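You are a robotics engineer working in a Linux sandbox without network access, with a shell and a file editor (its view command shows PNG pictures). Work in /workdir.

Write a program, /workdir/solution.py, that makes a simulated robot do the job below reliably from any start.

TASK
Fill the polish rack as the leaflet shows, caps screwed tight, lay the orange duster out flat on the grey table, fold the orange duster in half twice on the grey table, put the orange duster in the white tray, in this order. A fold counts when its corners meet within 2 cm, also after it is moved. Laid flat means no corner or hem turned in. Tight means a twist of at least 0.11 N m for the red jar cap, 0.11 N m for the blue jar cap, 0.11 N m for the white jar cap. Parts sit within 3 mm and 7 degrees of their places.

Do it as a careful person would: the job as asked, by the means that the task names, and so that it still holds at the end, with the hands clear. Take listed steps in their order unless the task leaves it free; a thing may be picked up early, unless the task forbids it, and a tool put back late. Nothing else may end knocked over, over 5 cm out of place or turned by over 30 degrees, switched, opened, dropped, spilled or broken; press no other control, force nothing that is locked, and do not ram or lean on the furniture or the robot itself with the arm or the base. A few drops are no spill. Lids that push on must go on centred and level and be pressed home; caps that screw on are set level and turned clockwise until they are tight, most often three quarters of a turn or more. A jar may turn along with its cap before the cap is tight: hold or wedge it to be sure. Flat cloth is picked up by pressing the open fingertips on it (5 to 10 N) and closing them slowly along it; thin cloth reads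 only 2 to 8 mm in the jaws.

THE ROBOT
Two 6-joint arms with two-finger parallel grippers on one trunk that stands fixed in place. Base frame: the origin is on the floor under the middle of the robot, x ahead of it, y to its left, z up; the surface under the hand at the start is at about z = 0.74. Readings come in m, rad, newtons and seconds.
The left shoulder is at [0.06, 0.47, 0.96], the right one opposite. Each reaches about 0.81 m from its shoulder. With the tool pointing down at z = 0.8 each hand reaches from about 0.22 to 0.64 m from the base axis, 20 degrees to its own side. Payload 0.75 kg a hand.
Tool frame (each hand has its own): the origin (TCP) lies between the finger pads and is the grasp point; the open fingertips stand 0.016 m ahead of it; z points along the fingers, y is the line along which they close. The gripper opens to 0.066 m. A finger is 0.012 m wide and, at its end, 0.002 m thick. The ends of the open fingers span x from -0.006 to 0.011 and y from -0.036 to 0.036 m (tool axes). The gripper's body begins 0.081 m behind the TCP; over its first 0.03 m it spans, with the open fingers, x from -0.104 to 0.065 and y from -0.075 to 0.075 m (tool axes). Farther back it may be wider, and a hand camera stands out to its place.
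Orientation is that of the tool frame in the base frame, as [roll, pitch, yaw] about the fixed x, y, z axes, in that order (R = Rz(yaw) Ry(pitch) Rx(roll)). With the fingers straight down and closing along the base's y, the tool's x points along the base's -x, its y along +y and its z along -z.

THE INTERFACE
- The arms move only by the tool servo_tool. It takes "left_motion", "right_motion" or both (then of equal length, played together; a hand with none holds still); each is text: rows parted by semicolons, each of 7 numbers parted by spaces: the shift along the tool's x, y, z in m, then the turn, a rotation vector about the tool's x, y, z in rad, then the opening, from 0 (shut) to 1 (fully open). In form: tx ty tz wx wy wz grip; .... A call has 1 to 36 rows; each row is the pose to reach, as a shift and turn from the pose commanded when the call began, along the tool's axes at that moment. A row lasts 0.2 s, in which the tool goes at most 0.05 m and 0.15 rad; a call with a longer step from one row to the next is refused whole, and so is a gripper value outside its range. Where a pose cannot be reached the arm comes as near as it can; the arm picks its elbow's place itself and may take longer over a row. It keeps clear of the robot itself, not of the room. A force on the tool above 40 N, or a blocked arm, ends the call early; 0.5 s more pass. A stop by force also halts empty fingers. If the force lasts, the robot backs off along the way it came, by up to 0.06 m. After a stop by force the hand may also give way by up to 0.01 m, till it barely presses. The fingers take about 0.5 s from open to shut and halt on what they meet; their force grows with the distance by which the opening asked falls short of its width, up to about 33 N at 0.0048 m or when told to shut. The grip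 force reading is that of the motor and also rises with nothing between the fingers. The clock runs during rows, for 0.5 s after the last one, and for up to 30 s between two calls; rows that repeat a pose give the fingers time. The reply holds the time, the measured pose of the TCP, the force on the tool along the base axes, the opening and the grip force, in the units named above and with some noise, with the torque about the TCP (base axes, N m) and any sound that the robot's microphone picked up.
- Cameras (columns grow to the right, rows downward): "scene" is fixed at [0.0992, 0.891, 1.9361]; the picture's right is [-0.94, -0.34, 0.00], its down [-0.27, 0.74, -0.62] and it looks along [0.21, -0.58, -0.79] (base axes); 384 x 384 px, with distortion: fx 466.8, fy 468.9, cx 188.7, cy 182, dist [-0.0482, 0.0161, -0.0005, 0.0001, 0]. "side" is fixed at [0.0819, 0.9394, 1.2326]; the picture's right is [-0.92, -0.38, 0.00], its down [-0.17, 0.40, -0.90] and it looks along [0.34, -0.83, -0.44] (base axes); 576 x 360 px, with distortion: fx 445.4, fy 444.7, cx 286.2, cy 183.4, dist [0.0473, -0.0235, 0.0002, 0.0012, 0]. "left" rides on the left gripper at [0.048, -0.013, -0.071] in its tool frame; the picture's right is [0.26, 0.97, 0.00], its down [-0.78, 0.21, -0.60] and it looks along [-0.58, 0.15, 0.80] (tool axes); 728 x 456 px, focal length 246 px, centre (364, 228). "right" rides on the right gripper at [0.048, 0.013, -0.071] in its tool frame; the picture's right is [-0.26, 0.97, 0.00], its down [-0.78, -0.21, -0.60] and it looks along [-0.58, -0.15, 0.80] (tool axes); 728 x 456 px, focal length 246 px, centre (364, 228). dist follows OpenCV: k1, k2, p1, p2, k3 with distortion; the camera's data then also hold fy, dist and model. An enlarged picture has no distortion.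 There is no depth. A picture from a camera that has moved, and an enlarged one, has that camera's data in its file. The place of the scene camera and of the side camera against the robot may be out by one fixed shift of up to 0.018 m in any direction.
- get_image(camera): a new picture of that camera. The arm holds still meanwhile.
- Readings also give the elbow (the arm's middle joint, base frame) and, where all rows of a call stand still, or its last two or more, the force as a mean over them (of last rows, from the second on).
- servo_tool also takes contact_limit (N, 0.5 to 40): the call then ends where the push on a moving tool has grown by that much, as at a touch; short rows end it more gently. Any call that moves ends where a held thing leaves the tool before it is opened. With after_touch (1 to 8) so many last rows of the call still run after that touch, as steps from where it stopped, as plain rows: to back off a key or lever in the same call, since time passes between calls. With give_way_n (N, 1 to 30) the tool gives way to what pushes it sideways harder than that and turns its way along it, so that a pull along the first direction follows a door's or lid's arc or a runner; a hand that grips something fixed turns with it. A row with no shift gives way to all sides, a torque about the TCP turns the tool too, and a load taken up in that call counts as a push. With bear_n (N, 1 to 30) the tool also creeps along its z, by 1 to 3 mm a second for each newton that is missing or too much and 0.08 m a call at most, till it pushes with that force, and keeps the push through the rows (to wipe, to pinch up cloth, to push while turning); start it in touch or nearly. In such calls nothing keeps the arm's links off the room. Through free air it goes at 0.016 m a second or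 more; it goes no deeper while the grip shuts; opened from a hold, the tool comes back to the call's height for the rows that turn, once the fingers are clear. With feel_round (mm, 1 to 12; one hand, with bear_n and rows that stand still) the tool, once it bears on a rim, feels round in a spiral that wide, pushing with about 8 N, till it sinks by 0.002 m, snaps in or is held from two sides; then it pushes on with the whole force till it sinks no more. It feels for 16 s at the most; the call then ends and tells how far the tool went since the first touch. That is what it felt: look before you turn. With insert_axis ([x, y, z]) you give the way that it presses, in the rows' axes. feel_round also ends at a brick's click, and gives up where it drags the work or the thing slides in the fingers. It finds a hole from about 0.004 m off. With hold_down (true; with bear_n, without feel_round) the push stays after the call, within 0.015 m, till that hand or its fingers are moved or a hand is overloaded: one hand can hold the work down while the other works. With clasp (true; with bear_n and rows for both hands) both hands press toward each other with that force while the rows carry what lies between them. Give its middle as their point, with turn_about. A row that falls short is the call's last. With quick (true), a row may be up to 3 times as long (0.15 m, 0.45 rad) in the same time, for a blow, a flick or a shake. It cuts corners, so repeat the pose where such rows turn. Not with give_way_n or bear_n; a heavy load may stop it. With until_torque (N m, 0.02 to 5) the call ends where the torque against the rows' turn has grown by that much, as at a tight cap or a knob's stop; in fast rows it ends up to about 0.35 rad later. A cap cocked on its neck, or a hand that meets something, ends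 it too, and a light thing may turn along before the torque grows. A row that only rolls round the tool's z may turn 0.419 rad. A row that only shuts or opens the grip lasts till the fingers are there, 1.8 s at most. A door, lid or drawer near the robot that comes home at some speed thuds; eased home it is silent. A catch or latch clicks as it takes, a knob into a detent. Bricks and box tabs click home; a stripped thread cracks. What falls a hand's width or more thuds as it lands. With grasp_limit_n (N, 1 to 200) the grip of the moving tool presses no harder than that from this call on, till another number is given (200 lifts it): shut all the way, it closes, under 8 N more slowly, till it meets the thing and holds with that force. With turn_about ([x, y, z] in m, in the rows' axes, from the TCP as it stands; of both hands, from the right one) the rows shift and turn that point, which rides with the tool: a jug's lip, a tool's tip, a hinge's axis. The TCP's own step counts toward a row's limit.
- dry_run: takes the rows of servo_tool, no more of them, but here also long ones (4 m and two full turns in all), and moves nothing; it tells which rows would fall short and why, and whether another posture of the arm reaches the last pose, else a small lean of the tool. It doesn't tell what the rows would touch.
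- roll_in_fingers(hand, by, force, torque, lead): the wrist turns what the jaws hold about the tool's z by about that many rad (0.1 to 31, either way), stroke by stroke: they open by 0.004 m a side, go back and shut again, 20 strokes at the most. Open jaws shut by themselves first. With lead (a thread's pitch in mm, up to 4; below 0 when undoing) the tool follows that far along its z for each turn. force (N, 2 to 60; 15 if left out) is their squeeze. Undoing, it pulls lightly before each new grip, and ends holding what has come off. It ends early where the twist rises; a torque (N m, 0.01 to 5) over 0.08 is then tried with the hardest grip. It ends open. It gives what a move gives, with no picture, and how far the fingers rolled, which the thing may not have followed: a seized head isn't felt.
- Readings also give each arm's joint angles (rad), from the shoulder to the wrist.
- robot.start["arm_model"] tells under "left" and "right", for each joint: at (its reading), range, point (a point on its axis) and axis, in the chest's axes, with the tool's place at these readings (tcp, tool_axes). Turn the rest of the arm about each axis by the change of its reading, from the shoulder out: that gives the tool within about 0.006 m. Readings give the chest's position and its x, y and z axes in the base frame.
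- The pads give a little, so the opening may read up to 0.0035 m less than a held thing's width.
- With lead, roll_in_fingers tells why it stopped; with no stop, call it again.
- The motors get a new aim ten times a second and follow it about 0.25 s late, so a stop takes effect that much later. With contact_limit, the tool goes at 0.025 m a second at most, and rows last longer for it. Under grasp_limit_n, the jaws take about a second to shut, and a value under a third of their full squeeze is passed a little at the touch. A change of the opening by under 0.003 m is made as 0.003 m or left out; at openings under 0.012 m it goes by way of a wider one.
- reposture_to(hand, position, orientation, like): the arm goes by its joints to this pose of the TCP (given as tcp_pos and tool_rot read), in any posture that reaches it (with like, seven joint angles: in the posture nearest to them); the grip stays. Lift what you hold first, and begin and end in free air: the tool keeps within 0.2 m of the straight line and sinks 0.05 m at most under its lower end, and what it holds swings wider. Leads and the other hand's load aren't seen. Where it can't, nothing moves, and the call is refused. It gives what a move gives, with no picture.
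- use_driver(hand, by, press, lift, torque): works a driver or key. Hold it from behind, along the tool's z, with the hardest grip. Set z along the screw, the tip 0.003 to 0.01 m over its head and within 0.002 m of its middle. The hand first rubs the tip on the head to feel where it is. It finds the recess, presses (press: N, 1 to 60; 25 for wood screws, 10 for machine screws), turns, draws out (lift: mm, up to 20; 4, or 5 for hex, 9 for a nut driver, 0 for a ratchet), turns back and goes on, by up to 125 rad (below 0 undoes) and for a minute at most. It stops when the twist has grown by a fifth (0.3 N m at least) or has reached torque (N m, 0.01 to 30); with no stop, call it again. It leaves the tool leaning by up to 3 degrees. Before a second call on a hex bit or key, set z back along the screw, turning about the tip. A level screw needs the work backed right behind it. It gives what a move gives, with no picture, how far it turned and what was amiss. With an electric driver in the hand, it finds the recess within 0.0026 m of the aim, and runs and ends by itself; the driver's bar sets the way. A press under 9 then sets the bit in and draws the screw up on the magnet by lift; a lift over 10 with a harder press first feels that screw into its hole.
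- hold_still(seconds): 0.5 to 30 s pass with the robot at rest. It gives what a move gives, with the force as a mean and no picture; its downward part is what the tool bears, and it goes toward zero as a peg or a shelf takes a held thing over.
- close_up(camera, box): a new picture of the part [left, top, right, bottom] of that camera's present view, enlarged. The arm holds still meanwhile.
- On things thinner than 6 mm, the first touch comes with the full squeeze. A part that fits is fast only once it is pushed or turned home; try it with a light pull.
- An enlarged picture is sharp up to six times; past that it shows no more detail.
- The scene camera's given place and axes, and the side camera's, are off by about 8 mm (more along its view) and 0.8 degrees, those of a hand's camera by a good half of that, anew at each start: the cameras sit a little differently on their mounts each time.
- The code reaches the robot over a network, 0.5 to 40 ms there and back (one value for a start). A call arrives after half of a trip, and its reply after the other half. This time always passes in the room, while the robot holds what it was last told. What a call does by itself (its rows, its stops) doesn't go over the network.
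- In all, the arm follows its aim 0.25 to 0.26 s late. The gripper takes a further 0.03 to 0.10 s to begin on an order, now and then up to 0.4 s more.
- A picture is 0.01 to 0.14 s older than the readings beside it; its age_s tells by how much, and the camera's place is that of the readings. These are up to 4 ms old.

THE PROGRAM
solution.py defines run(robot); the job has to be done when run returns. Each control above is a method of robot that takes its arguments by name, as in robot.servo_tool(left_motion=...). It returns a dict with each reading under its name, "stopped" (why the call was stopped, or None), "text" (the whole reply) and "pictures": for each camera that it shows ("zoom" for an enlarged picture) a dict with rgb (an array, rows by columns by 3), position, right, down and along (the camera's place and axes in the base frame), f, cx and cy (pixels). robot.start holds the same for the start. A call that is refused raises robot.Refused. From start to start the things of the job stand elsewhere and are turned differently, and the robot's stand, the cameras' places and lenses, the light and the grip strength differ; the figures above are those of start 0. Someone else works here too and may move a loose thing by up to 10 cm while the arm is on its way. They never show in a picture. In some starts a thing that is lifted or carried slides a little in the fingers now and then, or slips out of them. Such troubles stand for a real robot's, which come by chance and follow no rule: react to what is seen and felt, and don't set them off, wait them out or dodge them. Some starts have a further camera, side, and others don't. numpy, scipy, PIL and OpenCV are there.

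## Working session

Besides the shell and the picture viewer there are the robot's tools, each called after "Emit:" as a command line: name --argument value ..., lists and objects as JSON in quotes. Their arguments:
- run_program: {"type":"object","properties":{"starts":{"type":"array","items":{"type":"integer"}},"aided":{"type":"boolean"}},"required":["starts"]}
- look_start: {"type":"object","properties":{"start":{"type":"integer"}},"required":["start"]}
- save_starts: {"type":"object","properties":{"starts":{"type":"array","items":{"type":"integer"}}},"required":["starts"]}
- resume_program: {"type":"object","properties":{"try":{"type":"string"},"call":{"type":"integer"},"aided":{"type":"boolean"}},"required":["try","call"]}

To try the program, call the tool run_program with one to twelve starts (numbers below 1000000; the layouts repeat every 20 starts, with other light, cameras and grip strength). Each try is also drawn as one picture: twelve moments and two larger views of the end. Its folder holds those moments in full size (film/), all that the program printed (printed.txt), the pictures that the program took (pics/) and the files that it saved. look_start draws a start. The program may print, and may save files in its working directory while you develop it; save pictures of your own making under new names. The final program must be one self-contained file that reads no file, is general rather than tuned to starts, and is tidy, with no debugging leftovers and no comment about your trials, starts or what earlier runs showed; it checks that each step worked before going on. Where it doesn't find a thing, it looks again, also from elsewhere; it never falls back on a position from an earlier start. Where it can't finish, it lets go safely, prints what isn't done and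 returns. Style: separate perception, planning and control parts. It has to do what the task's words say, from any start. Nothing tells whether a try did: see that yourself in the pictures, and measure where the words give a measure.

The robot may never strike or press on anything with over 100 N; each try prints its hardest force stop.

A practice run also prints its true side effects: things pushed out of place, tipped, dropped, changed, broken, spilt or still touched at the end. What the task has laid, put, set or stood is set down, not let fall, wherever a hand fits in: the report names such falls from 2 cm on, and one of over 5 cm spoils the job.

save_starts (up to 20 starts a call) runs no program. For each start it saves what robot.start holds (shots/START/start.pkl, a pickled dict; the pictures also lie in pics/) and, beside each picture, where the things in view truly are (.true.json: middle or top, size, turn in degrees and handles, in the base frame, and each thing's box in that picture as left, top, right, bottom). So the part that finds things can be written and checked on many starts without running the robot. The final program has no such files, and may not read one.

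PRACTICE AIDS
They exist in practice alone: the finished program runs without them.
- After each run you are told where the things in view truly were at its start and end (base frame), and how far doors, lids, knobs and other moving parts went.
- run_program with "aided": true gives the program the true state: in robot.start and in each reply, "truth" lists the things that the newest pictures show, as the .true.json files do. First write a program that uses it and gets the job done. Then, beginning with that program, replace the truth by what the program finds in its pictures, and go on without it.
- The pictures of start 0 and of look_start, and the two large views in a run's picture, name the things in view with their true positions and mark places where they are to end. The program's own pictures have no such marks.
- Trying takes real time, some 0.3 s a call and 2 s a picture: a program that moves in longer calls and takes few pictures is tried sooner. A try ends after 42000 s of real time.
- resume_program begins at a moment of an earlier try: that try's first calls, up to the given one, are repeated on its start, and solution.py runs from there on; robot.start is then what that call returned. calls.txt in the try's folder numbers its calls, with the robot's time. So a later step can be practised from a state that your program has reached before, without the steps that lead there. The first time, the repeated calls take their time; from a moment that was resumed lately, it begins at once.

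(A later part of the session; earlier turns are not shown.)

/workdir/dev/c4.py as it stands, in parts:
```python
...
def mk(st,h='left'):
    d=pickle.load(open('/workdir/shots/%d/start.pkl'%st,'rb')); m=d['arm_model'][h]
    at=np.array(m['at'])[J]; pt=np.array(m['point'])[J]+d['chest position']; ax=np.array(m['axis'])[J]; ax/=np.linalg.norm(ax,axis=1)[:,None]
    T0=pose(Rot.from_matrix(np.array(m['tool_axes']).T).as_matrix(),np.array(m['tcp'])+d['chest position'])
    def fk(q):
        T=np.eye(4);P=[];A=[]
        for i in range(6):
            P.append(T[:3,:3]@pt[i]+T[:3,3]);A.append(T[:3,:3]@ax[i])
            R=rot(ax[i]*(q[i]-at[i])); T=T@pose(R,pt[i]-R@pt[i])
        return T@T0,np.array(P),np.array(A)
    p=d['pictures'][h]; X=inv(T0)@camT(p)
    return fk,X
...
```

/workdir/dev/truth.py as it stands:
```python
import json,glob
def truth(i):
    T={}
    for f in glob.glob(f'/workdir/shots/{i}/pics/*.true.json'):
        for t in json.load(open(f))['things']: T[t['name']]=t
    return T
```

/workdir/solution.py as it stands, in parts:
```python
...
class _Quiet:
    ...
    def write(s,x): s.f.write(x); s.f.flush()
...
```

View /workdir/view/m.png

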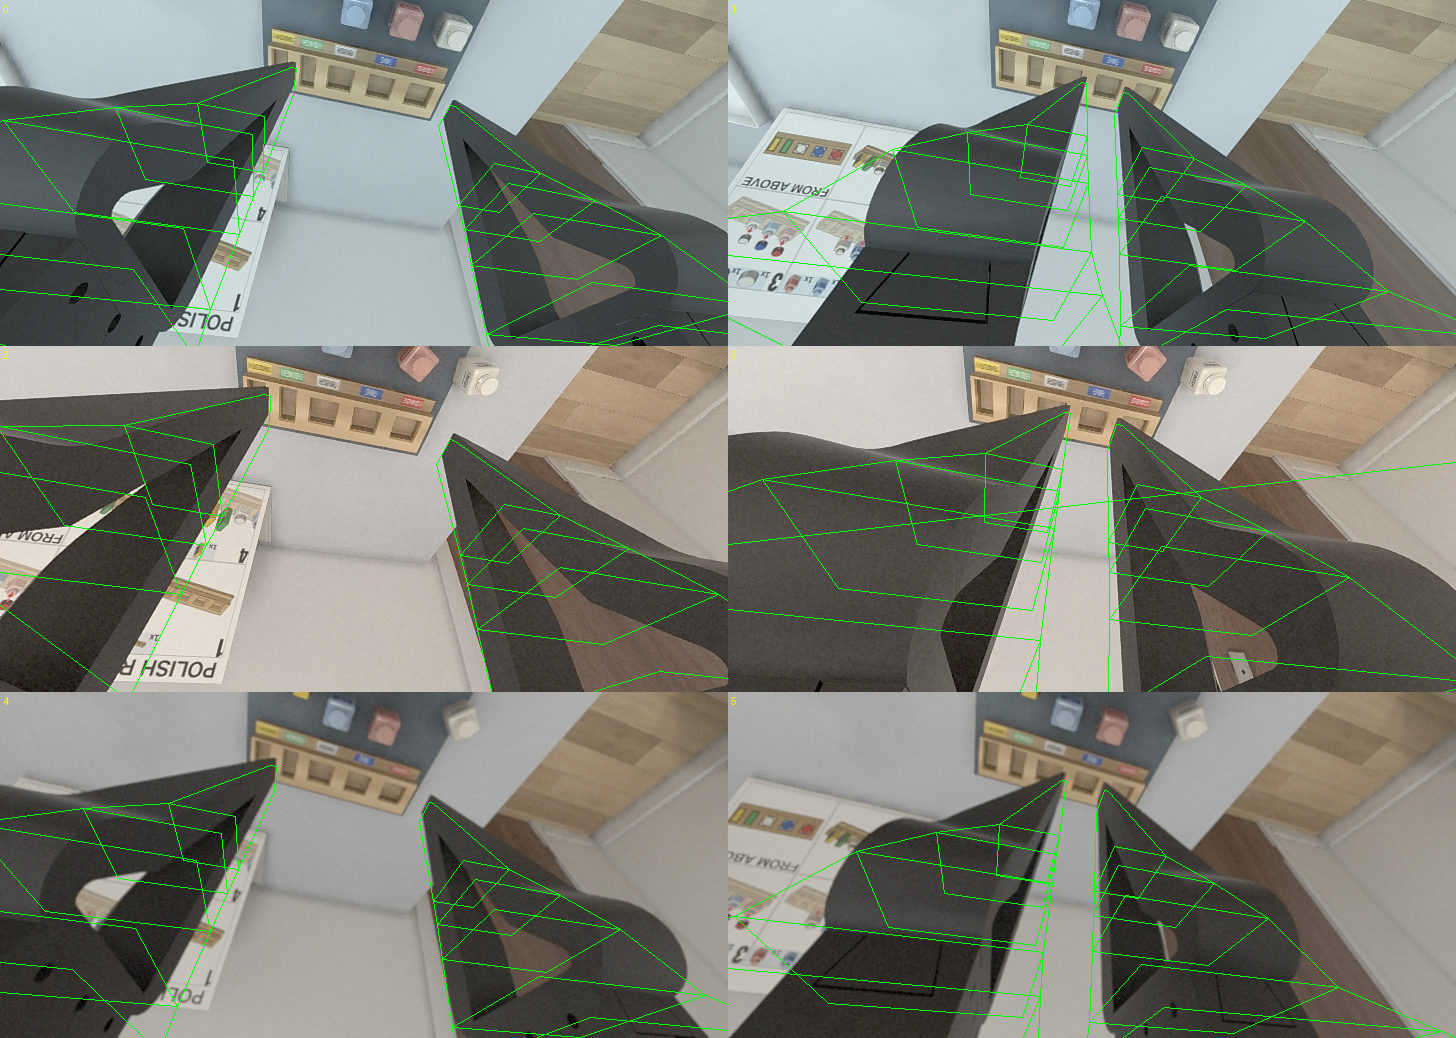

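```bash
cd /workdir; mkdir -p src
cat > src/a_geometry.py <<'E'
"""Fill the polish rack, then spread, fold and put away the duster.

The file has five parts: geometry, control, perception, planning and the job itself.
Lengths are in metres and angles in radians. Poses are 4 x 4 matrices in the base frame.
"""
import itertools
from dataclasses import dataclass

import cv2
import numpy as np
from scipy.optimize import least_squares
from scipy.spatial.transform import Rotation

# ======================================================================================
# Geometry
# ======================================================================================

X, Y, Z = np.eye(3)
TABLE = 0.74
MAT = TABLE + 0.006
FINGERTIP = 0.016
FULL_OPENING = 0.066


class Setback(Exception):
    """A step did not work out."""


def rot(vector):
    return cv2.Rodrigues(np.asarray(vector, float))[0]


def rotvec(matrix):
    return Rotation.from_matrix(matrix).as_rotvec()


def pose(rotation=np.eye(3), position=(0, 0, 0)):
    frame = np.eye(4)
    frame[:3, :3], frame[:3, 3] = rotation, position
    return frame


def nudge(twist):
    """The pose given by three shifts and a rotation vector."""
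    return pose(rot(twist[3:6]), twist[:3])


def inv(frame):
    return pose(frame[:3, :3].T, -frame[:3, :3].T @ frame[:3, 3])


def apply(frame, points):
    return np.asarray(points, float) @ frame[:3, :3].T + frame[:3, 3]


def shifted(frame, shift):
    return pose(frame[:3, :3], frame[:3, 3] + shift)


def norm(vectors):
    return np.linalg.norm(vectors, axis=-1)


def unit(vectors):
    return vectors / np.maximum(norm(vectors), 1e-12)[..., None]


def wrap(angle, period=2 * np.pi):
    return (angle + period / 2) % period - period / 2


def angle_between(a, b):
    return np.arccos(np.clip(unit(a) @ unit(b), -1, 1))


def bearing(vector):
    return np.arctan2(vector[1], vector[0])


def heading(angle):
    return np.array([np.cos(angle), np.sin(angle), 0.0])


def at_height(point, z):
    return np.array([point[0], point[1], z])


def downward(yaw=0.0, lean=0.0, toward=None):
    """Fingers down and turned by yaw, then leaned so that they point to the bearing `toward`."""
    toward = yaw if toward is None else toward
    return rot(lean * heading(toward - np.pi / 2)) @ rot(yaw * Z) @ np.diag([-1.0, 1.0, -1.0])


def rectangle(x, y, length, width, z):
    return np.array([[x + a * length / 2, y + b * width / 2, z] for a, b in ((-1, -1), (1, -1), (1, 1), (-1, 1))])


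def along_outline(corners, spacing):
    """Evenly spread points on a closed polygon, and the polygon's direction at each."""
    points, directions = [], []
    for a, b in zip(corners, np.roll(corners, -1, axis=0)):
        count = max(1, round(norm(b - a) / spacing))
        points += [a + (b - a) * (k + 0.5) / count for k in range(count)]
        directions += [unit(b - a)] * count
    return np.array(points), np.array(directions)


E
cat > src/b_control.py <<'E'
# ======================================================================================
# Control
# ======================================================================================

JOINTS = [0, 1, 3, 4, 5, 6]
FRICTION = np.array([1.5, 10.5, 5.5, 0.5, 2.0, 1.5]) / 1000
ROW_SECONDS = 0.2
MOST_ROWS = 36


class Arm:
    """One arm's kinematics, its calibration and its latest readings."""

    def __init__(self, side, start):
        model = start["arm_model"][side]
        points = np.array(model["point"])[JOINTS] + start["chest position"]
        self.side = side
        self.sense = np.sign(model["axis"][0][2])
        self.shoulder = points[1]
        self.upper = norm(points[2] - points[1])
        self.fore = norm(points[4] - points[2])
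        self.hand = norm(np.add(model["tcp"], start["chest position"]) - points[4])
        self.crook = angle_between(points[2] - points[1], Z) * np.sign(points[2][0] - points[1][0]) - model["at"][1]
        self.low, self.high = np.array(model["range"])[JOINTS].T + [[0.04], [-0.04]]
        self.low[2], self.low[4] = self.crook + 0.3, 0.15
        self.errors = np.zeros(15)
        self.lag = np.zeros(6)
        self.read(start)
        self.grip = min(1.0, self.opening / FULL_OPENING)
        self.mount = inv(self.reported) @ camera_pose(start["pictures"][side])

    def read(self, reply):
        turn = Rotation.from_euler("xyz", reply[self.side + "_tool_rot"]).as_matrix()
        self.reported = pose(turn, reply[self.side + "_tcp_pos"])
        self.joints = self.inverse(self.reported)
        self.opening = reply[self.side + "_opening"]
        self.force = np.array(reply[self.side + "_ft_force"])

    def forward(self, q):
        waist = rot(self.sense * q[0] * Z)
        elbow = self.shoulder + waist @ rot((q[1] + self.crook) * Y) @ Z * self.upper
        forearm = waist @ rot((q[1] + q[2]) * Y)
        tool = forearm @ rot(self.sense * q[3] * Z) @ rot(q[4] * Y) @ rot(self.sense * q[5] * Z)
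        return pose(tool, elbow + forearm[:, 2] * self.fore + tool[:, 2] * self.hand)

    def inverse(self, frame):
        wrist = frame[:3, 3] - self.hand * frame[:3, 2] - self.shoulder
        cosine = (wrist @ wrist - self.upper ** 2 - self.fore ** 2) / (2 * self.upper * self.fore)
        bend = np.arccos(np.clip(cosine, -1, 1))
        rise = angle_between(wrist, Z) - np.arctan2(self.fore * np.sin(bend), self.upper + self.fore * np.cos(bend))
        rest = (rot(bearing(wrist) * Z) @ rot((rise + bend) * Y)).T @ frame[:3, :3]
        return np.array([self.sense * bearing(wrist), rise - self.crook, bend + self.crook,
                         self.sense * bearing(rest[:, 2]), angle_between(rest[:, 2], Z),
                         self.sense * np.arctan2(rest[2, 1], -rest[2, 0])])

    def true_tool(self, joints, errors):
        """The errors are six joint offsets, a shift of the whole arm and a twist of the camera's mount."""
        return shifted(self.forward(joints + errors[:6]), errors[6:9])

    def true_mount(self, errors):
        return nudge(errors[9:]) @ self.mount

    @property
    def tool(self):
        return self.true_tool(self.joints, self.errors)

    def solve(self, frame):
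        """The joint readings at which the tool truly has this pose."""
        return self.inverse(shifted(frame, -self.errors[6:9])) - self.errors[:6]

    def reaches(self, frame, margin=0.05):
        joints = self.solve(frame)
        return bool(np.all(joints > self.low + margin) and np.all(joints < self.high - margin)
                    and abs(joints[3]) < 1.7)

    def bearing_to(self, point):
        return bearing(np.asarray(point)[:2] - self.shoulder[:2])

    def route(self, frames, count):
        """Joint readings for `count` even steps along straight lines through the frames."""
        frames = [self.tool, *frames]
        rolls = [self.solve(frame)[5] for frame in frames]
        route = []
        for progress in np.linspace(0, len(frames) - 1, count + 1)[1:]:
            k = min(int(progress), len(frames) - 2)
            a, b, share = frames[k], frames[k + 1], progress - k
            swing = np.cross(a[:3, 2], b[:3, 2])
            turn = rot(unit(swing) * angle_between(a[:3, 2], b[:3, 2]) * share) @ a[:3, :3]
            joints = self.solve(pose(turn, a[:3, 3] + share * (b[:3, 3] - a[:3, 3])))
            joints[5] = rolls[k] + share * (rolls[k + 1] - rolls[k])
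            route.append(np.clip(joints, self.low, self.high))
        return np.array(route)

    def lead(self, route):
        """How far each command has to run ahead of the route to overcome the joints' friction."""
        lag, leads = self.lag, []
        for step in np.diff(np.vstack([self.joints, route]), axis=0):
            lag = np.clip(lag + step * FRICTION / 0.0008, -FRICTION, FRICTION)
            leads.append(lag)
        return np.array(leads)


class Body:
    """Both arms: turns poses into the robot's calls and keeps the readings up to date."""

    def __init__(self, robot):
        self.robot = robot
        self.left, self.right = self.arms = [Arm(side, robot.start) for side in ("left", "right")]

    def call(self, control, **arguments):
        try:
            reply = getattr(self.robot, control)(**arguments)
        except self.robot.Refused as refusal:
            raise Setback(f"{control} was refused: {refusal}") from refusal
        if "left_tcp_pos" in reply:
            for arm in self.arms:
                arm.read(reply)
        return reply

    def servo(self, rows, **options):
        """Plays rows of seven numbers, given for each arm."""
        motions = {arm.side + "_motion": "; ".join(" ".join(f"{value:.5f}" for value in row) for row in table)
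                   for arm, table in rows.items()}
        reply = self.call("servo_tool", **motions, **options)
        for arm, table in rows.items():
            arm.grip = table[-1][6]
        return reply

    def play(self, routes, grip=None, rest=0, **options):
        """Follows joint routes; returns why the robot stopped early, if it did."""
        for first in range(0, len(next(iter(routes.values()))), MOST_ROWS - rest):
            rows, before, leads, aims = {}, {}, {}, {}
            for arm, route in routes.items():
                part = route[first:first + MOST_ROWS - rest]
                lead = arm.lead(part)
                origin = inv(arm.forward(arm.joints + arm.lag))
                steps = [origin @ arm.forward(joints) for joints in part + lead]
                steps += steps[-1:] * rest
                rows[arm] = [[*step[:3, 3], *rotvec(step[:3, :3]), arm.grip if grip is None else grip] for step in steps]
                before[arm], leads[arm], aims[arm] = arm.joints, lead[-1], part[-1] + lead[-1]
            stopped = self.servo(rows, **options)["stopped"]
            for arm in routes:
                stuck = np.clip(aims[arm] - arm.joints, -FRICTION, FRICTION)
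                arm.lag = np.where(np.abs(arm.joints - before[arm]) > 0.003, leads[arm], stuck)
            if stopped:
                return stopped
        return None

    def follow(self, paths, speed=0.2, turn_rate=0.6, **options):
        """Takes each arm through its list of poses, all arms in step."""
        count = 1
        for arm, frames in paths.items():
            if not all(arm.reaches(frame, margin=-0.02) for frame in frames):
                raise Setback(f"the {arm.side} hand cannot reach {np.round(frames[-1][:3, 3], 3)}")
            tools = [arm.forward(joints) for joints in [arm.joints, *arm.route(frames, 6 * len(frames))]]
            for a, b in zip(tools, tools[1:]):
                seconds = max(norm(b[:3, 3] - a[:3, 3]) / speed, norm(rotvec(a[:3, :3].T @ b[:3, :3])) / turn_rate)
                count = max(count, int(np.ceil(6 * seconds / ROW_SECONDS)))
        count *= len(frames)
        return self.play({arm: arm.route(frames, count) for arm, frames in paths.items()}, **options)

    def move(self, goals, **options):
        return self.follow({arm: [frame] for arm, frame in goals.items()}, **options)

    def settle(self, goals, within=0.001, tries=4):
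        """Corrects what a move has left of an error."""
        for _ in range(tries):
            misses = {arm: inv(goal) @ arm.tool for arm, goal in goals.items()}
            astray = {arm: goals[arm] for arm, miss in misses.items()
                      if norm(miss[:3, 3]) > within or norm(rotvec(miss[:3, :3])) > 12 * within}
            if not astray:
                return
            self.move(astray, speed=0.08, rest=1)

    def set_grip(self, arms, opening, rows=2, **options):
        """Moves only the fingers, to an opening in metres."""
        grip = float(np.clip(opening / FULL_OPENING, 0, 1))
        return self.servo({arm: [[0, 0, 0, 0, 0, 0, grip]] * rows for arm in arms}, **options)

    def look(self, arm, centre=None, radius=None):
        """A picture from the hand's camera, enlarged round a ball if one is given."""
        if centre is None:
            picture = self.call("get_image", camera=arm.side)["pictures"][arm.side]
        else:
            box = zoom_box(arm.tool @ arm.true_mount(arm.errors), centre, radius)
            picture = self.call("close_up", camera=arm.side, box=box)["pictures"]["zoom"]
        return View(picture, arm)


E
cat > src/c_views.py <<'E'
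# ======================================================================================
# Perception: pictures and edges
# ======================================================================================

PICTURE = np.array([728, 456])
FOCAL = 246.0
# Cross-sections of a finger, from its tip back: tool z, half width, thickness.
FINGER = np.array([[17, 6.5, 3], [-22, 12, 24], [-30, 13, 35], [-40, 14, 42], [-56, 16, 42]]) / 1000


def camera_pose(picture):
    axes = np.column_stack([picture["right"], picture["down"], picture["along"]])
    return pose(Rotation.from_matrix(axes).as_matrix(), picture["position"])


def zoom_box(camera, centre, radius):
    """The part of a hand camera's view that holds a ball."""
    local = apply(inv(camera), centre)
    depth = max(local[2], 0.02)
    half = np.clip(FOCAL * radius * norm(local) / depth ** 2, PICTURE[1] / 12, PICTURE[1] / 2) * PICTURE / PICTURE[1]
    middle = np.clip(PICTURE / 2 + FOCAL * local[:2] / depth, half, PICTURE - half)
    return [int(round(value)) for value in (*(middle - half), *(middle + half))]


def pixels(image, where):
    """Interpolates an image at an array of (column, row) places."""
    flat = (where.reshape(-1, 2) - 0.5).astype(np.float32)
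    count = len(flat)
    grid = np.resize(flat, (-(-count // 1024), 1024, 2))
    values = cv2.remap(image, grid, None, cv2.INTER_LINEAR, borderMode=cv2.BORDER_CONSTANT)
    return values.reshape(-1, *image.shape[2:])[:count].reshape(*where.shape[:-1], *image.shape[2:])


class View:
    """A hand camera's picture, with the camera's calibrated pose and the parts that the fingers leave clear."""

    def __init__(self, picture, arm):
        self.rgb = cv2.GaussianBlur(picture["rgb"].astype(np.float32), (0, 0), 0.8)
        self.focal, self.centre = picture["f"], np.array([picture["cx"], picture["cy"]])
        self.joints, self.opening = arm.joints, arm.opening
        self.aim = inv(arm.reported @ arm.mount) @ camera_pose(picture)
        self.locate(arm)

    def locate(self, arm):
        self.tool = arm.true_tool(self.joints, arm.errors)
        self.camera = self.tool @ arm.true_mount(arm.errors) @ self.aim
        self.clear = np.zeros(self.rgb.shape[:2], np.uint8)
        self.clear[2:-2, 2:-2] = 1
        for side in (-1, 1):
            sections = [[[x, side * (self.opening / 2 + y), z] for x in (-half, half) for y in (-0.0007, thick)]
                        for z, half, thick in FINGER]
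            sections.append([[x, side * (self.opening / 2 + y), -0.06] for x in (0.02, 0.03) for y in (0, 0.05)])
            for a, b in zip(sections, sections[1:]):
                corners = np.clip(self.project(apply(self.tool, a + b)), -2e4, 2e4)
                cv2.fillConvexPoly(self.clear, cv2.convexHull(corners.astype(np.int32)), 0)

    @property
    def eye(self):
        return self.camera[:3, 3]

    def project(self, points, camera=None):
        local = apply(inv(self.camera if camera is None else camera), points)
        return local[..., :2] / np.maximum(local[..., 2:], 1e-3) * self.focal + self.centre

    def on_plane(self, where, z):
        flat = (np.asarray(where, float) - self.centre) / self.focal
        rays = np.concatenate([flat, np.ones_like(flat[..., :1])], axis=-1) @ self.camera[:3, :3].T
        return self.eye + rays * (z - self.eye[2]) / np.minimum(rays[..., 2:], -1e-3)

    def sees(self, points):
        return pixels(self.clear, self.project(points)) > 0

    def colours(self, points):
        return pixels(self.rgb, self.project(points))

    def white(self):
        """The colour of the grey table, which fills much of the view, in this picture's light."""
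        colours = self.rgb[::4, ::4][self.clear[::4, ::4] > 0]
        greys = colours[np.ptp(colours, axis=1) < 0.3 * colours.max(axis=1)]
        if len(greys) < 50:
            return np.full(3, 160.0)
        light = greys.sum(axis=1)
        return np.median(greys[light > 0.75 * np.percentile(light, 90)], axis=0)

    def edges_near(self, points, directions, span):
        """Seeks the strongest edge across each model point, up to `span` metres to either side.

        Returns the places found, the normals there and the edges' strengths (zero where hidden).
        """
        where = self.project(points)
        tangents = unit(self.project(points + 1e-4 * directions) - where)
        normals = np.column_stack([-tangents[:, 1], tangents[:, 0]])
        width = max(1.5, span * self.focal / norm(points.mean(axis=0) - self.eye))
        steps = np.arange(-width - 1, width + 1.01, 0.5)
        lines = where[:, None] + steps[:, None] * normals[:, None]
        profile = sum(pixels(self.rgb, lines + k * tangents[:, None]) for k in (-1.5, 0, 1.5)) / 3
        slope = norm(profile[:, 2:] - profile[:, :-2]) * (pixels(self.clear, lines)[:, 1:-1] > 0)
        best = np.argmax(slope[:, 1:-1] * (1 - 0.3 * (steps[2:-2] / width) ** 2), axis=1) + 1
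        before, peak, after = (slope[np.arange(len(best)), best + k] for k in (-1, 0, 1))
        offset = steps[best + 1] + 0.5 * np.clip((before - after) / np.minimum(2 * (before + after - 2 * peak), -1e-6), -1, 1)
        summit = (peak >= np.maximum(before, after)) & (np.minimum(before, after) > 0)
        return where + offset[:, None] * normals, normals, peak * summit


class Chart:
    """A grid on a level plane, onto which pictures are laid as if seen from above."""

    def __init__(self, low, high, z, cell):
        self.low, self.z, self.cell = np.array(low[:2], float), z, cell
        xs, ys = (np.arange(a, b, cell) for a, b in zip(low[:2], high[:2]))
        self.points = np.stack([*np.meshgrid(xs, ys), np.full((len(ys), len(xs)), z)], axis=-1)

    def place(self, cells):
        flat = self.low + np.asarray(cells, float) * self.cell
        return np.concatenate([flat, np.full_like(flat[..., :1], self.z)], axis=-1)

    def cells(self, points):
        return (np.asarray(points)[..., :2] - self.low) / self.cell


E
cat > src/d_rack.py <<'E'
# ======================================================================================
# Perception: the rack, which also serves to calibrate the arms
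# ======================================================================================

# The rack's frame lies on the mat, with x pointing away from the labels.
RACK_TOP = 0.026
RACK_FLOOR = 0.008
POCKETS = {"coarse": 0.0955, "fine": 0.0355, "finish": -0.0245, "rough": -0.0725, "smooth": -0.1125}
POCKET_X = 0.005
RACK_OUTLINE = rectangle(0, 0, 0.082, 0.256, RACK_TOP)
RACK_MOUTHS = [rectangle(POCKET_X, y, *((0.0392, 0.0392) if y > -0.05 else (0.0512, 0.0232)), RACK_TOP)
               for y in POCKETS.values()]
RACK_LABELS = [rectangle(-0.032, y, 0.014, 0.032, 0.0085) for y in POCKETS.values()]
RACK_FACES = [rectangle(0.009, 0, 0.064, 0.256, RACK_TOP), *RACK_MOUTHS, *RACK_LABELS]
RACK_EDGES = [np.vstack(lists) for lists in zip(*(along_outline(face, 0.003) for face in RACK_FACES))]
RACK_MARKS = np.vstack([RACK_FACES[0], RACK_LABELS[0][:1], RACK_LABELS[-1][:1]])


def rack_pose(x, y, yaw):
    return pose(rot(yaw * Z), [x, y, MAT])


def rack_candidates(view, low, high, yaws):
    """Poses at which a view from above shows lines like the rack's, on wood-coloured ground."""
    chart = Chart(np.subtract(low, 0.15), np.add(high, 0.15), MAT + RACK_TOP, 0.002)
    seen = view.sees(chart.points)
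    colours = view.colours(chart.points) / view.white() + 0.03
    wood = np.clip((colours[..., 0] - colours[..., 2]) / (colours[..., 0] + colours[..., 2]), 0, 0.2) * 5 * seen
    shade = np.log(colours.sum(axis=2)).astype(np.float32)
    slope = cv2.Sobel(shade, -1, 1, 0) + 1j * cv2.Sobel(shade, -1, 0, 1)
    lines = slope ** 2 / (np.abs(slope) ** 2 + 0.3) * cv2.erode(seen.astype(np.uint8), np.ones((5, 5)))
    layers = cv2.GaussianBlur(np.dstack([lines.real, lines.imag, wood]).astype(np.float32), (0, 0), 1.2)
    found = []
    for yaw, scale in itertools.product(yaws, (0.95, 1.0, 1.05)):
        def cells(points):
            return np.round((points @ rot(yaw * Z).T)[:, :2] * scale / chart.cell + 75).astype(np.int32)
        stencil = np.zeros((151, 151, 3), np.float32)
        for margin, weight in ((0.02, -0.04), (0.0, 0.02)):
            cv2.fillConvexPoly(stencil, cells(RACK_OUTLINE + margin * np.sign(RACK_OUTLINE)), (0, 0, weight))
        columns, rows = cells(RACK_EDGES[0]).T
        across = 2 * (bearing(RACK_EDGES[1].T) + yaw + np.pi / 2)
        stencil[rows, columns, :2] = np.column_stack([np.cos(across), np.sin(across)])
        _, score, _, where = cv2.minMaxLoc(cv2.matchTemplate(layers, stencil, cv2.TM_CCORR))
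        found.append((score, yaw, scale, chart.place(np.add(where, 75))))
    found.sort(key=lambda candidate: -candidate[0])
    return [pose(rot(yaw * Z), view.eye + (centre - view.eye) / scale - RACK_TOP * Z)
            for _, yaw, scale, centre in found]


def fit_rack(view, rack, spans=(0.006, 0.004, 0.003, 0.002, 0.0015)):
    """Draws a rack pose onto the picture's edges; also returns the shares of its edges in view and matched."""
    points, directions = RACK_EDGES
    for span in spans:
        places, normals, strength = view.edges_near(apply(rack, points), directions @ rack[:3, :3].T, span)
        good = strength > 3
        if good.sum() < 60:
            return rack, 0.0, 0.0
        size = norm(rack[:3, 3] - view.eye) / view.focal

        def misses(twist):
            where = view.project(apply(rack @ nudge(twist), points[good]))
            return np.r_[((where - places[good]) * normals[good]).sum(axis=1) * size, twist[3:5] * 0.002]

        fit = least_squares(misses, np.zeros(6), loss="cauchy", f_scale=span / 5, x_scale=0.01)
        rack = rack @ nudge(fit.x)
    visible = view.sees(apply(rack, points))
    return rack, visible.mean(), np.sum(np.abs(fit.fun) < 0.0006) / max(visible.sum(), 1)


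def spot_rack(view, low, high, yaws):
    """The rack's pose as this view alone gives it, or None."""
    fits = [fit_rack(view, rack) for rack in rack_candidates(view, low, high, yaws)[:4]]
    rack, visible, matched = max(fits, key=lambda fit: fit[2] * min(fit[1], 0.7))
    return rack if visible > 0.45 and matched > 0.5 and angle_between(rack[:3, 2], Z) < 0.2 else None


def calibrate(arm, sightings, rack, free_rack):
    """Fits the arm's errors to (view, pixels of the rack's marks) pairs; returns the rack's pose and the misfit."""
    slack = np.r_[0.02, 0.02, 0.02, 0.06, 0.06, 0.06, [0.01] * 3, [0.008] * 3, [0.01] * 3]
    slack[[0, 6, 7]] *= 0.1 if free_rack else 2

    def rack_at(values):
        return rack @ nudge([values[15], values[16], 0, 0, 0, values[17]]) if free_rack else rack

    def misses(values):
        errors, marks = values[:15], apply(rack_at(values), RACK_MARKS)
        mount = arm.true_mount(errors)
        pixel_misses = [(view.project(marks, arm.true_tool(view.joints, errors) @ mount @ view.aim) - seen).ravel()
                        * FOCAL / view.focal for view, seen in sightings]
        return np.r_[np.concatenate(pixel_misses), 0.5 * errors / slack, values[15:]]

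    fit = least_squares(misses, np.r_[arm.errors, 0, 0, 0], x_scale=0.01)
    fit = least_squares(misses, fit.x, loss="cauchy", x_scale=0.01)
    arm.errors = fit.x[:15]
    return rack_at(fit.x), np.abs(fit.fun[:-18]).reshape(len(sightings), -1).mean(axis=1)


E
cat > dev/t1.py <<'E'
# offline test of rack search + calibration on old logs
import sys,pickle,time; sys.path.insert(0,'/workdir/dev')
exec(''.join(open('/workdir/src/%s.py'%n).read() for n in ('a_geometry','b_control','c_views','d_rack')))
from truth import truth
np.set_printoptions(precision=2,suppress=True,linewidth=200)
for st in (0,5,2):
    S=pickle.load(open('/workdir/shots/%d/start.pkl'%st,'rb')); arm=Arm('left',S)
    L=pickle.load(open('/workdir/runs/004_start%d/log.pkl'%st,'rb')); sight=[]; rack=None
    for l in L[:19]:
        arm.read(l['state']); v=View(l['pic'],arm); t=time.time()
        if rack is None: r=spot_rack(v,(.3,0),(.7,.7),np.radians(np.arange(0,360,5)))
        else: r=spot_rack(v,rack[:2,3]-.05,rack[:2,3]+.05,bearing(rack[:3,0])+np.radians([-6,-3,0,3,6]))
        if r is None: print('none'); continue
        sight.append((v,v.project(apply(r,RACK_MARKS))))
        if rack is None: rack=rack_pose(*r[:2,3],bearing(r[:3,0]))
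        d=inv(rack)@r
        rack,mis=calibrate(arm,sight,rack,True)
        print(st,'%.1fs'%(time.time()-t),np.array(fit_rack(v,r)[1:]),'innov',d[:3,3]*1000,np.degrees(rotvec(d[:3,:3])),'mis %.2f'%mis[-1])
    print(mis,'\n',np.degrees(arm.errors[:6]),arm.errors[6:12]*1000,np.degrees(arm.errors[12:]),rack[:3,3],np.degrees(bearing(rack[:3,0])),truth(st)['beech polish rack']['centre'])
    print(arm.upper,arm.fore,arm.hand,arm.crook,arm.joints-np.array(l['state']['left_joint angles'])[JOINTS])
E
python dev/t1.py
```

```text
0 2.8s [0.87 0.56] innov [ 0.    0.   -2.74] [ 0.84  0.89 -0.01] mis 0.01
0 0.3s [0.94 0.62] innov [-0.41  3.97 -1.71] [ 1.12 -0.3  -0.22] mis 0.04
0 0.2s [0.82 0.64] innov [ 0.9  -0.24 -0.33] [ 0.49 -0.33  0.21] mis 0.10
0 0.3s [0.81 0.73] innov [-0.1  -0.61  0.55] [0.54 0.6  0.24] mis 0.10
0 0.3s [1.   0.78] innov [ 0.47 -0.05 -0.59] [ 0.2  -0.23  0.26] mis 0.11
0 0.3s [0.98 0.85] innov [ 0.51 -0.63 -0.9 ] [-0.08 -0.42  0.04] mis 0.18
0 0.3s [1.  0.8] innov [-0.09  0.55 -0.47] [-0.07 -0.19 -0.06] mis 0.09
0 0.3s [0.87 0.9 ] innov [-2.45 -1.41  0.01] [-0.19 -0.27 -0.  ] mis 0.09
0 0.3s [0.9  0.85] innov [ 0.1  -0.15 -0.41] [ 0.06 -0.49 -0.03] mis 0.18
0 0.3s [0.82 0.83] innov [-0.14  0.23  0.37] [ 0.27 -0.19  0.07] mis 0.16
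0 0.4s [0.72 0.76] innov [-0.44  0.2   0.62] [-0.41  0.2   0.  ] mis 0.21
0 0.4s [1.   0.88] innov [-0.16 -0.12  0.09] [-0.1   0.03  0.  ] mis 0.19
0 0.4s [0.85 0.93] innov [ 0.04 -0.15  0.03] [-0.01  0.01  0.02] mis 0.08
0 0.4s [1.   0.88] innov [-0.07  0.27 -0.1 ] [0.02 0.05 0.  ] mis 0.13
0 0.5s [0.93 0.76] innov [ 0.32  0.09 -0.15] [ 0.14 -0.03  0.01] mis 0.15
0 0.4s [0.57 0.76] innov [-0.96  0.31  0.58] [-0.    0.27 -0.12] mis 0.33
none
0 0.4s [0.92 0.62] innov [-0.75  0.08  1.12] [-0.56 -0.01 -0.35] mis 0.20
0 0.5s [0.92 0.61] innov [-0.1  -0.13  0.95] [-0.56 -0.07 -0.35] mis 0.22
[0.26 0.12 0.22 0.16 0.15 0.2  0.11 0.13 0.37 0.2  0.24 0.23 0.08 0.12 0.16 0.34 0.21 0.22] 
 [-0.    0.32 -0.28  0.5  -1.1  -2.7 ] [ 0.    0.    0.39  4.64 -5.08 -2.51] [ 0.56 -0.04  0.07] [0.53 0.35 0.75] -0.22792935166246175 [0.53, 0.355, 0.759]
0.30584827938047987 0.30007727338137424 0.19981203667447062 0.1959177570852407 [-0. -0.  0. -0. -0.  0.]
5 2.7s [0.89 0.63] innov [0.   0.   2.17] [-2.27  2.61  0.05] mis 0.03
5 0.2s [0.77 0.72] innov [ 2.8  -1.07  1.8 ] [ 0.02 -0.08  0.08] mis 0.03
5 0.2s [0.75 0.72] innov [ 0.3  -0.38  0.29] [ 0.2  -0.18  0.15] mis 0.05
5 0.3s [0.82 0.69] innov [-0.11 -0.56  0.88] [0.16 0.66 0.19] mis 0.13
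5 0.3s [1.   0.82] innov [ 0.6   0.53 -0.9 ] [-0.06 -0.43  0.1 ] mis 0.11
5 0.3s [0.96 0.86] innov [0.57 0.1  0.02] [-0.18 -0.31  0.03] mis 0.08
5 0.3s [1.   0.84] innov [-0.22  0.31  0.32] [ 0.12 -0.13 -0.02] mis 0.16
5 0.3s [0.75 0.9 ] innov [ 0.9   0.04 -0.09] [-0.03 -0.19 -0.04] mis 0.09
5 0.3s [0.86 0.92] innov [-0.32  0.02 -0.22] [-0.   -0.23 -0.02] mis 0.14
5 0.3s [0.8  0.88] innov [-0.72  0.14 -0.14] [0.27 0.4  0.03] mis 0.27
5 0.3s [0.68 0.78] innov [-0.35 -0.35  0.51] [-0.14  0.3  -0.06] mis 0.37
5 0.4s [0.91 0.9 ] innov [-0.11  0.17 -0.15] [-0.08  0.06 -0.02] mis 0.09
5 0.4s [0.61 0.94] innov [ 0.32 -0.08 -0.57] [-0.06 -0.06  0.01] mis 0.20
5 0.4s [0.99 0.87] innov [-0.24  0.41  0.14] [-0.05  0.21 -0.05] mis 0.29
5 0.5s [0.8  0.74] innov [ 0.85  0.15 -0.17] [-0.27 -1.29 -0.23] mis 1.11
5 0.4s [0.62 0.77] innov [-0.22  0.12  0.14] [-0.02  0.25 -0.16] mis 0.19
5 0.4s [0.48 0.81] innov [-0.22 -0.31  0.26] [-0.02  0.19  0.1 ] mis 0.25
5 0.5s [0.91 0.64] innov [-0.28 -0.16  0.42] [-0.29 -0.17 -0.2 ] mis 0.15
5 0.5s [0.91 0.62] innov [-0.28 -0.07  0.59] [-0.43 -0.17 -0.25] mis 0.15
[0.23 0.1  0.21 0.37 0.13 0.14 0.26 0.18 0.17 0.6  0.48 0.25 0.39 0.37 1.14 0.18 0.25 0.14 0.15] 
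 [-0.    0.3  -0.4  -2.93 -1.91  0.3 ] [ 0.    0.   -0.11 -4.94  3.14  7.08] [ 0.38  0.1  -0.01] [0.54 0.37 0.75] 0.8005075664475952 [0.53, 0.355, 0.759]
0.30580585344299743 0.3000283486605891 0.19971492182608688 0.19600266900623003 [ 0.  0.  0. -0. -0.  0.]
none
none
none
none
none
2 2.8s [0.93 0.52] innov [ 0.    0.   -3.68] [-1.17  0.89  0.01] mis 0.01
none
2 0.3s [0.9  0.53] innov [ 3.12  9.66 -0.04] [ 0.25 -0.   -0.11] mis 0.04
2 0.3s [0.98 0.53] innov [ 7.33 -1.36  0.45] [-0.03 -0.63 -0.09] mis 0.15
2 0.3s [0.88 0.54] innov [-0.04  0.26  0.32] [ 0.32 -0.58  0.16] mis 0.25
2 0.3s [0.7  0.62] innov [-0.03 -0.39  0.05] [-0.14  0.38  0.14] mis 0.16
2 0.3s [0.97 0.68] innov [ 0.7  -0.13 -0.35] [-0.12 -0.25 -0.12] mis 0.20
2 0.4s [0.85 0.51] innov [-0.1   1.32  1.97] [ 0.97 -1.35  0.36] mis 1.25
2 0.5s [0.96 0.59] innov [-0.18  0.53  0.48] [0.27 0.56 0.02] mis 0.24
2 0.5s [1.   0.59] innov [-0.34  0.14  0.74] [-0.02  0.96 -0.29] mis 0.38
2 0.4s [0.62 0.66] innov [-2.62 -0.18  1.58] [-0.38  0.61 -0.72] mis 1.02
none
none
none
[0.21 0.37 0.26 0.25 0.22 0.41 1.91 0.19 0.33 1.02] 
 [ 0.    0.42  0.08 -1.64 -1.83  3.89] [ 0.   -0.    4.37 10.03  3.05 -3.53] [ 0.25  0.17 -0.08] [0.59 0.31 0.75] 0.46555973744194695 [0.58, 0.305, 0.759]
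0.30587168878469284 0.2999963999783998 0.19971234313381822 0.19599627836734929 [ 0.  0.  0. -0. -0.  0.]
```

```bash
cd /workdir; python - <<'E'
import re
def sub(f,a,b):
    s=open(f).read(); assert a in s,a; open(f,'w').write(s.replace(a,b))
s=open('src/c_views.py').read()
i=s.index('def zoom_box'); j=s.index('def pixels')
s=s[:i]+'''def zoom_box(camera, points, margin):
    """The part of a hand camera's view that holds the points, with a margin round them."""
    local = apply(inv(camera), np.atleast_2d(points))
    depth = np.maximum(local[:, 2:], 0.02)
    where, spread = FOCAL * local[:, :2] / depth, FOCAL * margin * norm(local)[:, None] / depth ** 2
    low, high = (where - spread).min(axis=0), (where + spread).max(axis=0)
    half = np.clip(np.max((high - low) / PICTURE), 1 / 6, 1) * PICTURE / 2
    middle = np.clip((PICTURE + low + high) / 2, half, PICTURE - half)
    return [int(round(value)) for value in (*(middle - half), *(middle + half))]


'''+s[j:]
open('src/c_views.py','w').write(s)
sub('src/b_control.py','''    def look(self, arm, centre=None, radius=None):
        """A picture from the hand's camera, enlarged round a ball if one is given."""
        if centre is None:''','''    def look(self, arm, points=None, margin=0.02):
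        """A picture from the hand's camera, enlarged round the points if any are given."""
        if points is None:''')
sub('src/b_control.py','centre, radius)','points, margin)')
sub('src/d_rack.py','np.abs(fit.fun) < 0.0006)','np.abs(fit.fun) < max(0.0007, 0.7 * size))')
sub('src/d_rack.py','matched > 0.5','matched > 0.45')
E
cat > src/h_plan.py <<'E'
# ======================================================================================
# Planning
# ======================================================================================

SIGHT_LINE = unit(np.array([-0.23, 0.0, 1.0]))


def parking(arm):
    """Where a hand waits, high up and to its own side."""
    place = arm.shoulder + [0.22, -0.06 * arm.sense, 0.1]
    return pose(downward(arm.bearing_to(place)), place)


def looking_at(arm, target, turn, distance):
    """The tool pose of this orientation whose camera has the target in clear view past the fingers."""
    eye = arm.true_mount(arm.errors)[:3, 3]
    return pose(turn, target - turn @ (eye + SIGHT_LINE * distance))


def calibration_poses(arm, rack, count):
    """Poses that see the rack and differ as much as possible in every joint."""
    centre, options = rack[:3, 3], []
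    home = arm.bearing_to(centre)
    leans = [(0.0, 0.0), *itertools.product((0.3, 0.6), np.arange(0, 2 * np.pi, np.pi / 4))]
    for distance, roll, (lean, toward) in itertools.product((0.26, 0.33, 0.42, 0.52), np.linspace(-1.6, 1.6, 7), leans):
        frame = looking_at(arm, centre, downward(home + roll, lean, home + toward), distance)
        x, _, z = frame[:3, 3]
        if 0.2 < x < centre[0] + 0.04 and TABLE + 0.15 < z < TABLE + 0.45 and arm.reaches(frame, margin=0.12):
            joints = arm.solve(frame)
            if abs(joints[3]) < 0.9 and 0.45 < joints[4] < 1.9:
                options.append((frame, joints * [2, 1.5, 1, 1.5, 1, 0.8], distance))
    if len(options) < count:
        raise Setback(f"the {arm.side} hand cannot get the rack into view")
    nearest = min(distance for _, _, distance in options)
    postures = np.array([posture for _, posture, _ in options])
    merit = np.array([(nearest / distance) ** 0.7 for _, _, distance in options])
    chosen = [int(np.argmin(norm(postures - postures.mean(axis=0))))]
    while len(chosen) < count:
        chosen.append(int(np.argmax(merit * norm(postures[:, None] - postures[chosen]).min(axis=1))))
    tour = chosen[:1]
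    while len(tour) < count:
        tour.append(min(set(chosen) - set(tour), key=lambda k: norm(postures[k] - postures[tour[-1]])))
    return [options[k][0] for k in tour]


E
cat > src/j_job.py <<'E'
# ======================================================================================
# The job
# ======================================================================================

class Bench:
    """Gets the robot ready: finds the rack and calibrates both arms on it."""

    def __init__(self, body):
        self.body = body
        self.rack = None

    def search_rack(self, arm):
        for y, lean in ((0.35, 0.45), (0.35, 0.2), (0.15, 0.45), (0.55, 0.45), (0.35, 0.7)):
            self.body.move({arm: pose(downward(0, lean), [0.36, y, TABLE + 0.28])})
            view = self.body.look(arm)
            for rack in rack_candidates(view, (0.3, y - 0.3), (0.7, y + 0.3), np.radians(np.arange(0, 360, 5)))[:1]:
                close = self.body.look(arm, apply(rack, RACK_OUTLINE), 0.04)
                yaws = bearing(rack[:3, 0]) + np.radians([-4, 0, 4, 176, 180, 184])
                rack = spot_rack(close, rack[:2, 3] - 0.03, rack[:2, 3] + 0.03, yaws)
                if rack is not None:
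                    return rack_pose(*rack[:2, 3], bearing(rack[:3, 0]))
        raise Setback("the rack was not found")

    def calibrate(self, arm, free_rack):
        sightings = []
        for frame in calibration_poses(arm, self.rack, 10):
            self.body.move({arm: frame}, rest=1)
            view = self.body.look(arm, apply(self.rack, RACK_OUTLINE), 0.025 if sightings else 0.06)
            yaws = bearing(self.rack[:3, 0]) + np.radians([-6, -3, 0, 3, 6])
            rack = spot_rack(view, self.rack[:2, 3] - 0.06, self.rack[:2, 3] + 0.06, yaws)
            if rack is not None:
                sightings.append((view, view.project(apply(rack, RACK_MARKS))))
                self.rack, misfit = calibrate(arm, sightings, self.rack, free_rack)
        return len(sightings) >= 6 and np.sort(misfit)[-2] < 1.0

    def prepare(self):
        left, right = self.body.arms
        self.body.move({right: parking(right)})
        self.rack = self.search_rack(left)
        self.calibrate(left, True)
        self.body.move({left: parking(left)})
        self.calibrate(right, False)
        self.body.move({right: parking(right)})


E
cat > build.py <<'E'
#!/usr/bin/env python
# usage: build.py [exp file] [NAME=value ...]   (no exp file: final build)
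import sys,glob
src=''.join(open(f).read() for f in sorted(glob.glob('/workdir/src/*.py'))).rstrip('\n')+'\n'
if len(sys.argv)>1:
    src+='\n'+open('/workdir/dev/harness.py').read()+'\n'+''.join('%s=%r\n'%tuple(a.split('=',1)) for a in sys.argv[2:])+open('/workdir/exp/%s.py'%sys.argv[1]).read()
open('/workdir/solution.py','w').write(src)
compile(src,'solution.py','exec')
E
chmod +x build.py
cat > dev/hx.py <<'E'
# pickling of objects whose classes live in the concatenated source
import pickle,glob,io,numpy as np
G={}
def _new(name): c=G[name]; return c.__new__(c)
class P(pickle.Pickler):
    def reducer_override(s,o):
        c=type(o)
        if G.get(c.__name__) is c and c.__module__==G['__name__']:
            d={k:v for k,v in o.__dict__.items() if k!='robot'}
            if c.__name__=='View': d['rgb']=d['rgb'].astype(np.float16)
            return _new,(c.__name__,),d,None,None,_set
        return NotImplemented
def _set(o,d):
    if 'rgb' in d: d['rgb']=d['rgb'].astype(np.float32)
    o.__dict__.update(d)
def dump(o,f): P(open(f,'wb')).dump(o)
def load(f): return pickle.load(open(glob.glob(f)[0],'rb'))
def source(g):
    global G
    exec(compile(''.join(open(f).read() for f in sorted(glob.glob('/workdir/src/*.py'))),'src','exec'),g); G=g
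    np.set_printoptions(precision=2,suppress=True,linewidth=220)
E
cat > dev/harness.py <<'E'
import sys,time,os; sys.path.insert(0,'/workdir/dev')
import hx; hx.G=globals()
np.set_printoptions(precision=1,suppress=True,linewidth=220)
class D: n=0; clock=0; truth={}; t0=time.time(); f=open('out.txt','w'); reply=None; verbose=False; nv=0
def say(*a): print('[%d %.0fs/%.0f]'%(D.n,D.clock,time.time()-D.t0),*a,file=D.f,flush=True)
def mm(x): return np.round(np.asarray(x)*1000,1)
def dg(x): return np.round(np.degrees(x),1)
def diff(A,B): return '%s %s'%(mm(A[:3,3]-B[:3,3]),dg(rotvec(A[:3,:3]@B[:3,:3].T)))
_call=Body.call
def call(s,control,**kw):
    D.n+=1; r=_call(s,control,**kw); D.clock=r.get('clock',D.clock)
    if 'left_tcp_pos' in r: D.reply=r
    for t in r.get('truth') or []: D.truth[t['name']]=t
    short=[k for k in r if 'short' in k]
    if r.get('stopped') or short or D.verbose: say('  call',control,{k:v for k,v in kw.items() if 'motion' not in k},r.get('stopped'),[(k,r[k]) for k in short])
    return r
Body.call=call
_look=Body.look
os.makedirs('v',exist_ok=True)
def look(s,*a,**k):
    v=_look(s,*a,**k); v.n=D.n; hx.dump(v,'v/%04d.pkl'%D.n); return v
Body.look=look
def snap(body,cam='scene',at=None,rad=.25):
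    """dev picture from a fixed camera"""
    p=D.cams.get(cam) or D.cams['scene']; cam=cam if cam in D.cams else 'scene'
    if at is None: r=body.call('get_image',camera=cam); im=r['pictures'][cam]['rgb']
    else:
        d=np.array(at)-p['position']; z=d@p['along']; c=np.array([p['f']*(d@p['right'])/z+p['cx'],p['f']*(d@p['down'])/z+p['cy']]); q=p['f']*rad/z; H,W=p['rgb'].shape[:2]
        try: r=body.call('close_up',camera=cam,box=[int(x) for x in (max(0,c[0]-q),max(0,c[1]-q*H/W),min(W,c[0]+q),min(H,c[1]+q*H/W))]); im=r['pictures']['zoom']['rgb']
        except Setback: return
    cv2.imwrite('v/%04d.png'%D.n,im[...,::-1])
def checkpoint(name,obj):
    hx.dump((obj,D.n,D.truth,D.cams),'ck_%s.pkl'%name); say('checkpoint',name,'at call',D.n)
def begin(robot):
    D.cams={k:v for k,v in robot.start['pictures'].items() if k in('scene','side')}
    for t in robot.start.get('truth') or []: D.truth[t['name']]=t
def restore(robot,run,name):
    obj,D.n,D.truth,D.cams=hx.load('/workdir/runs/%s*/ck_%s.pkl'%(run,name)); obj.body.robot=robot
    return obj
def watch(name,show,owner=None):
    f=getattr(owner,name) if owner else globals()[name]
    def g(*a,**k):
        try: r=f(*a,**k)
        except Setback as e: say(name,'Setback',e); raise
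        say(name,show(r,*a,**k)); return r
    if owner: setattr(owner,name,g)
    else: globals()[name]=g
E
cat > exp/x1.py <<'E'
watch('spot_rack',lambda r,v,*a:r is not None and (mm(r[:3,3]),dg(rotvec(r[:3,:3])),np.round(fit_rack(v,r)[1:],2).tolist(),round(v.focal)))
watch('calibrate',lambda r,arm,*a:(dg(arm.errors[:6]),mm(arm.errors[6:12]),dg(arm.errors[12:]),np.round(r[1],2).tolist()))
def run(robot):
    begin(robot); body=Body(robot); b=Bench(body); b.prepare(); checkpoint('ready',b)
    rng=np.random.default_rng(0)
    for k in range(8):
        G={a:pose(downward(rng.uniform(-1,1),rng.uniform(0,.25),a.bearing_to(p)),p) for a in body.arms for p in [np.array([rng.uniform(.3,.52),-a.sense*rng.uniform(.2,.45),rng.uniform(.88,.95)])]}
        body.move(G); say('big',[diff(a.tool,G[a]) for a in G])
        for i in range(3): body.settle(G,within=0,tries=1); say('   fix',[diff(a.tool,G[a]) for a in G])
        G={a:shifted(G[a],-.03*Z) for a in G}
        body.move(G,speed=.05); say('   down',[diff(a.tool,G[a]) for a in G])
E
./build.py x1
```

```text
(no output)
```

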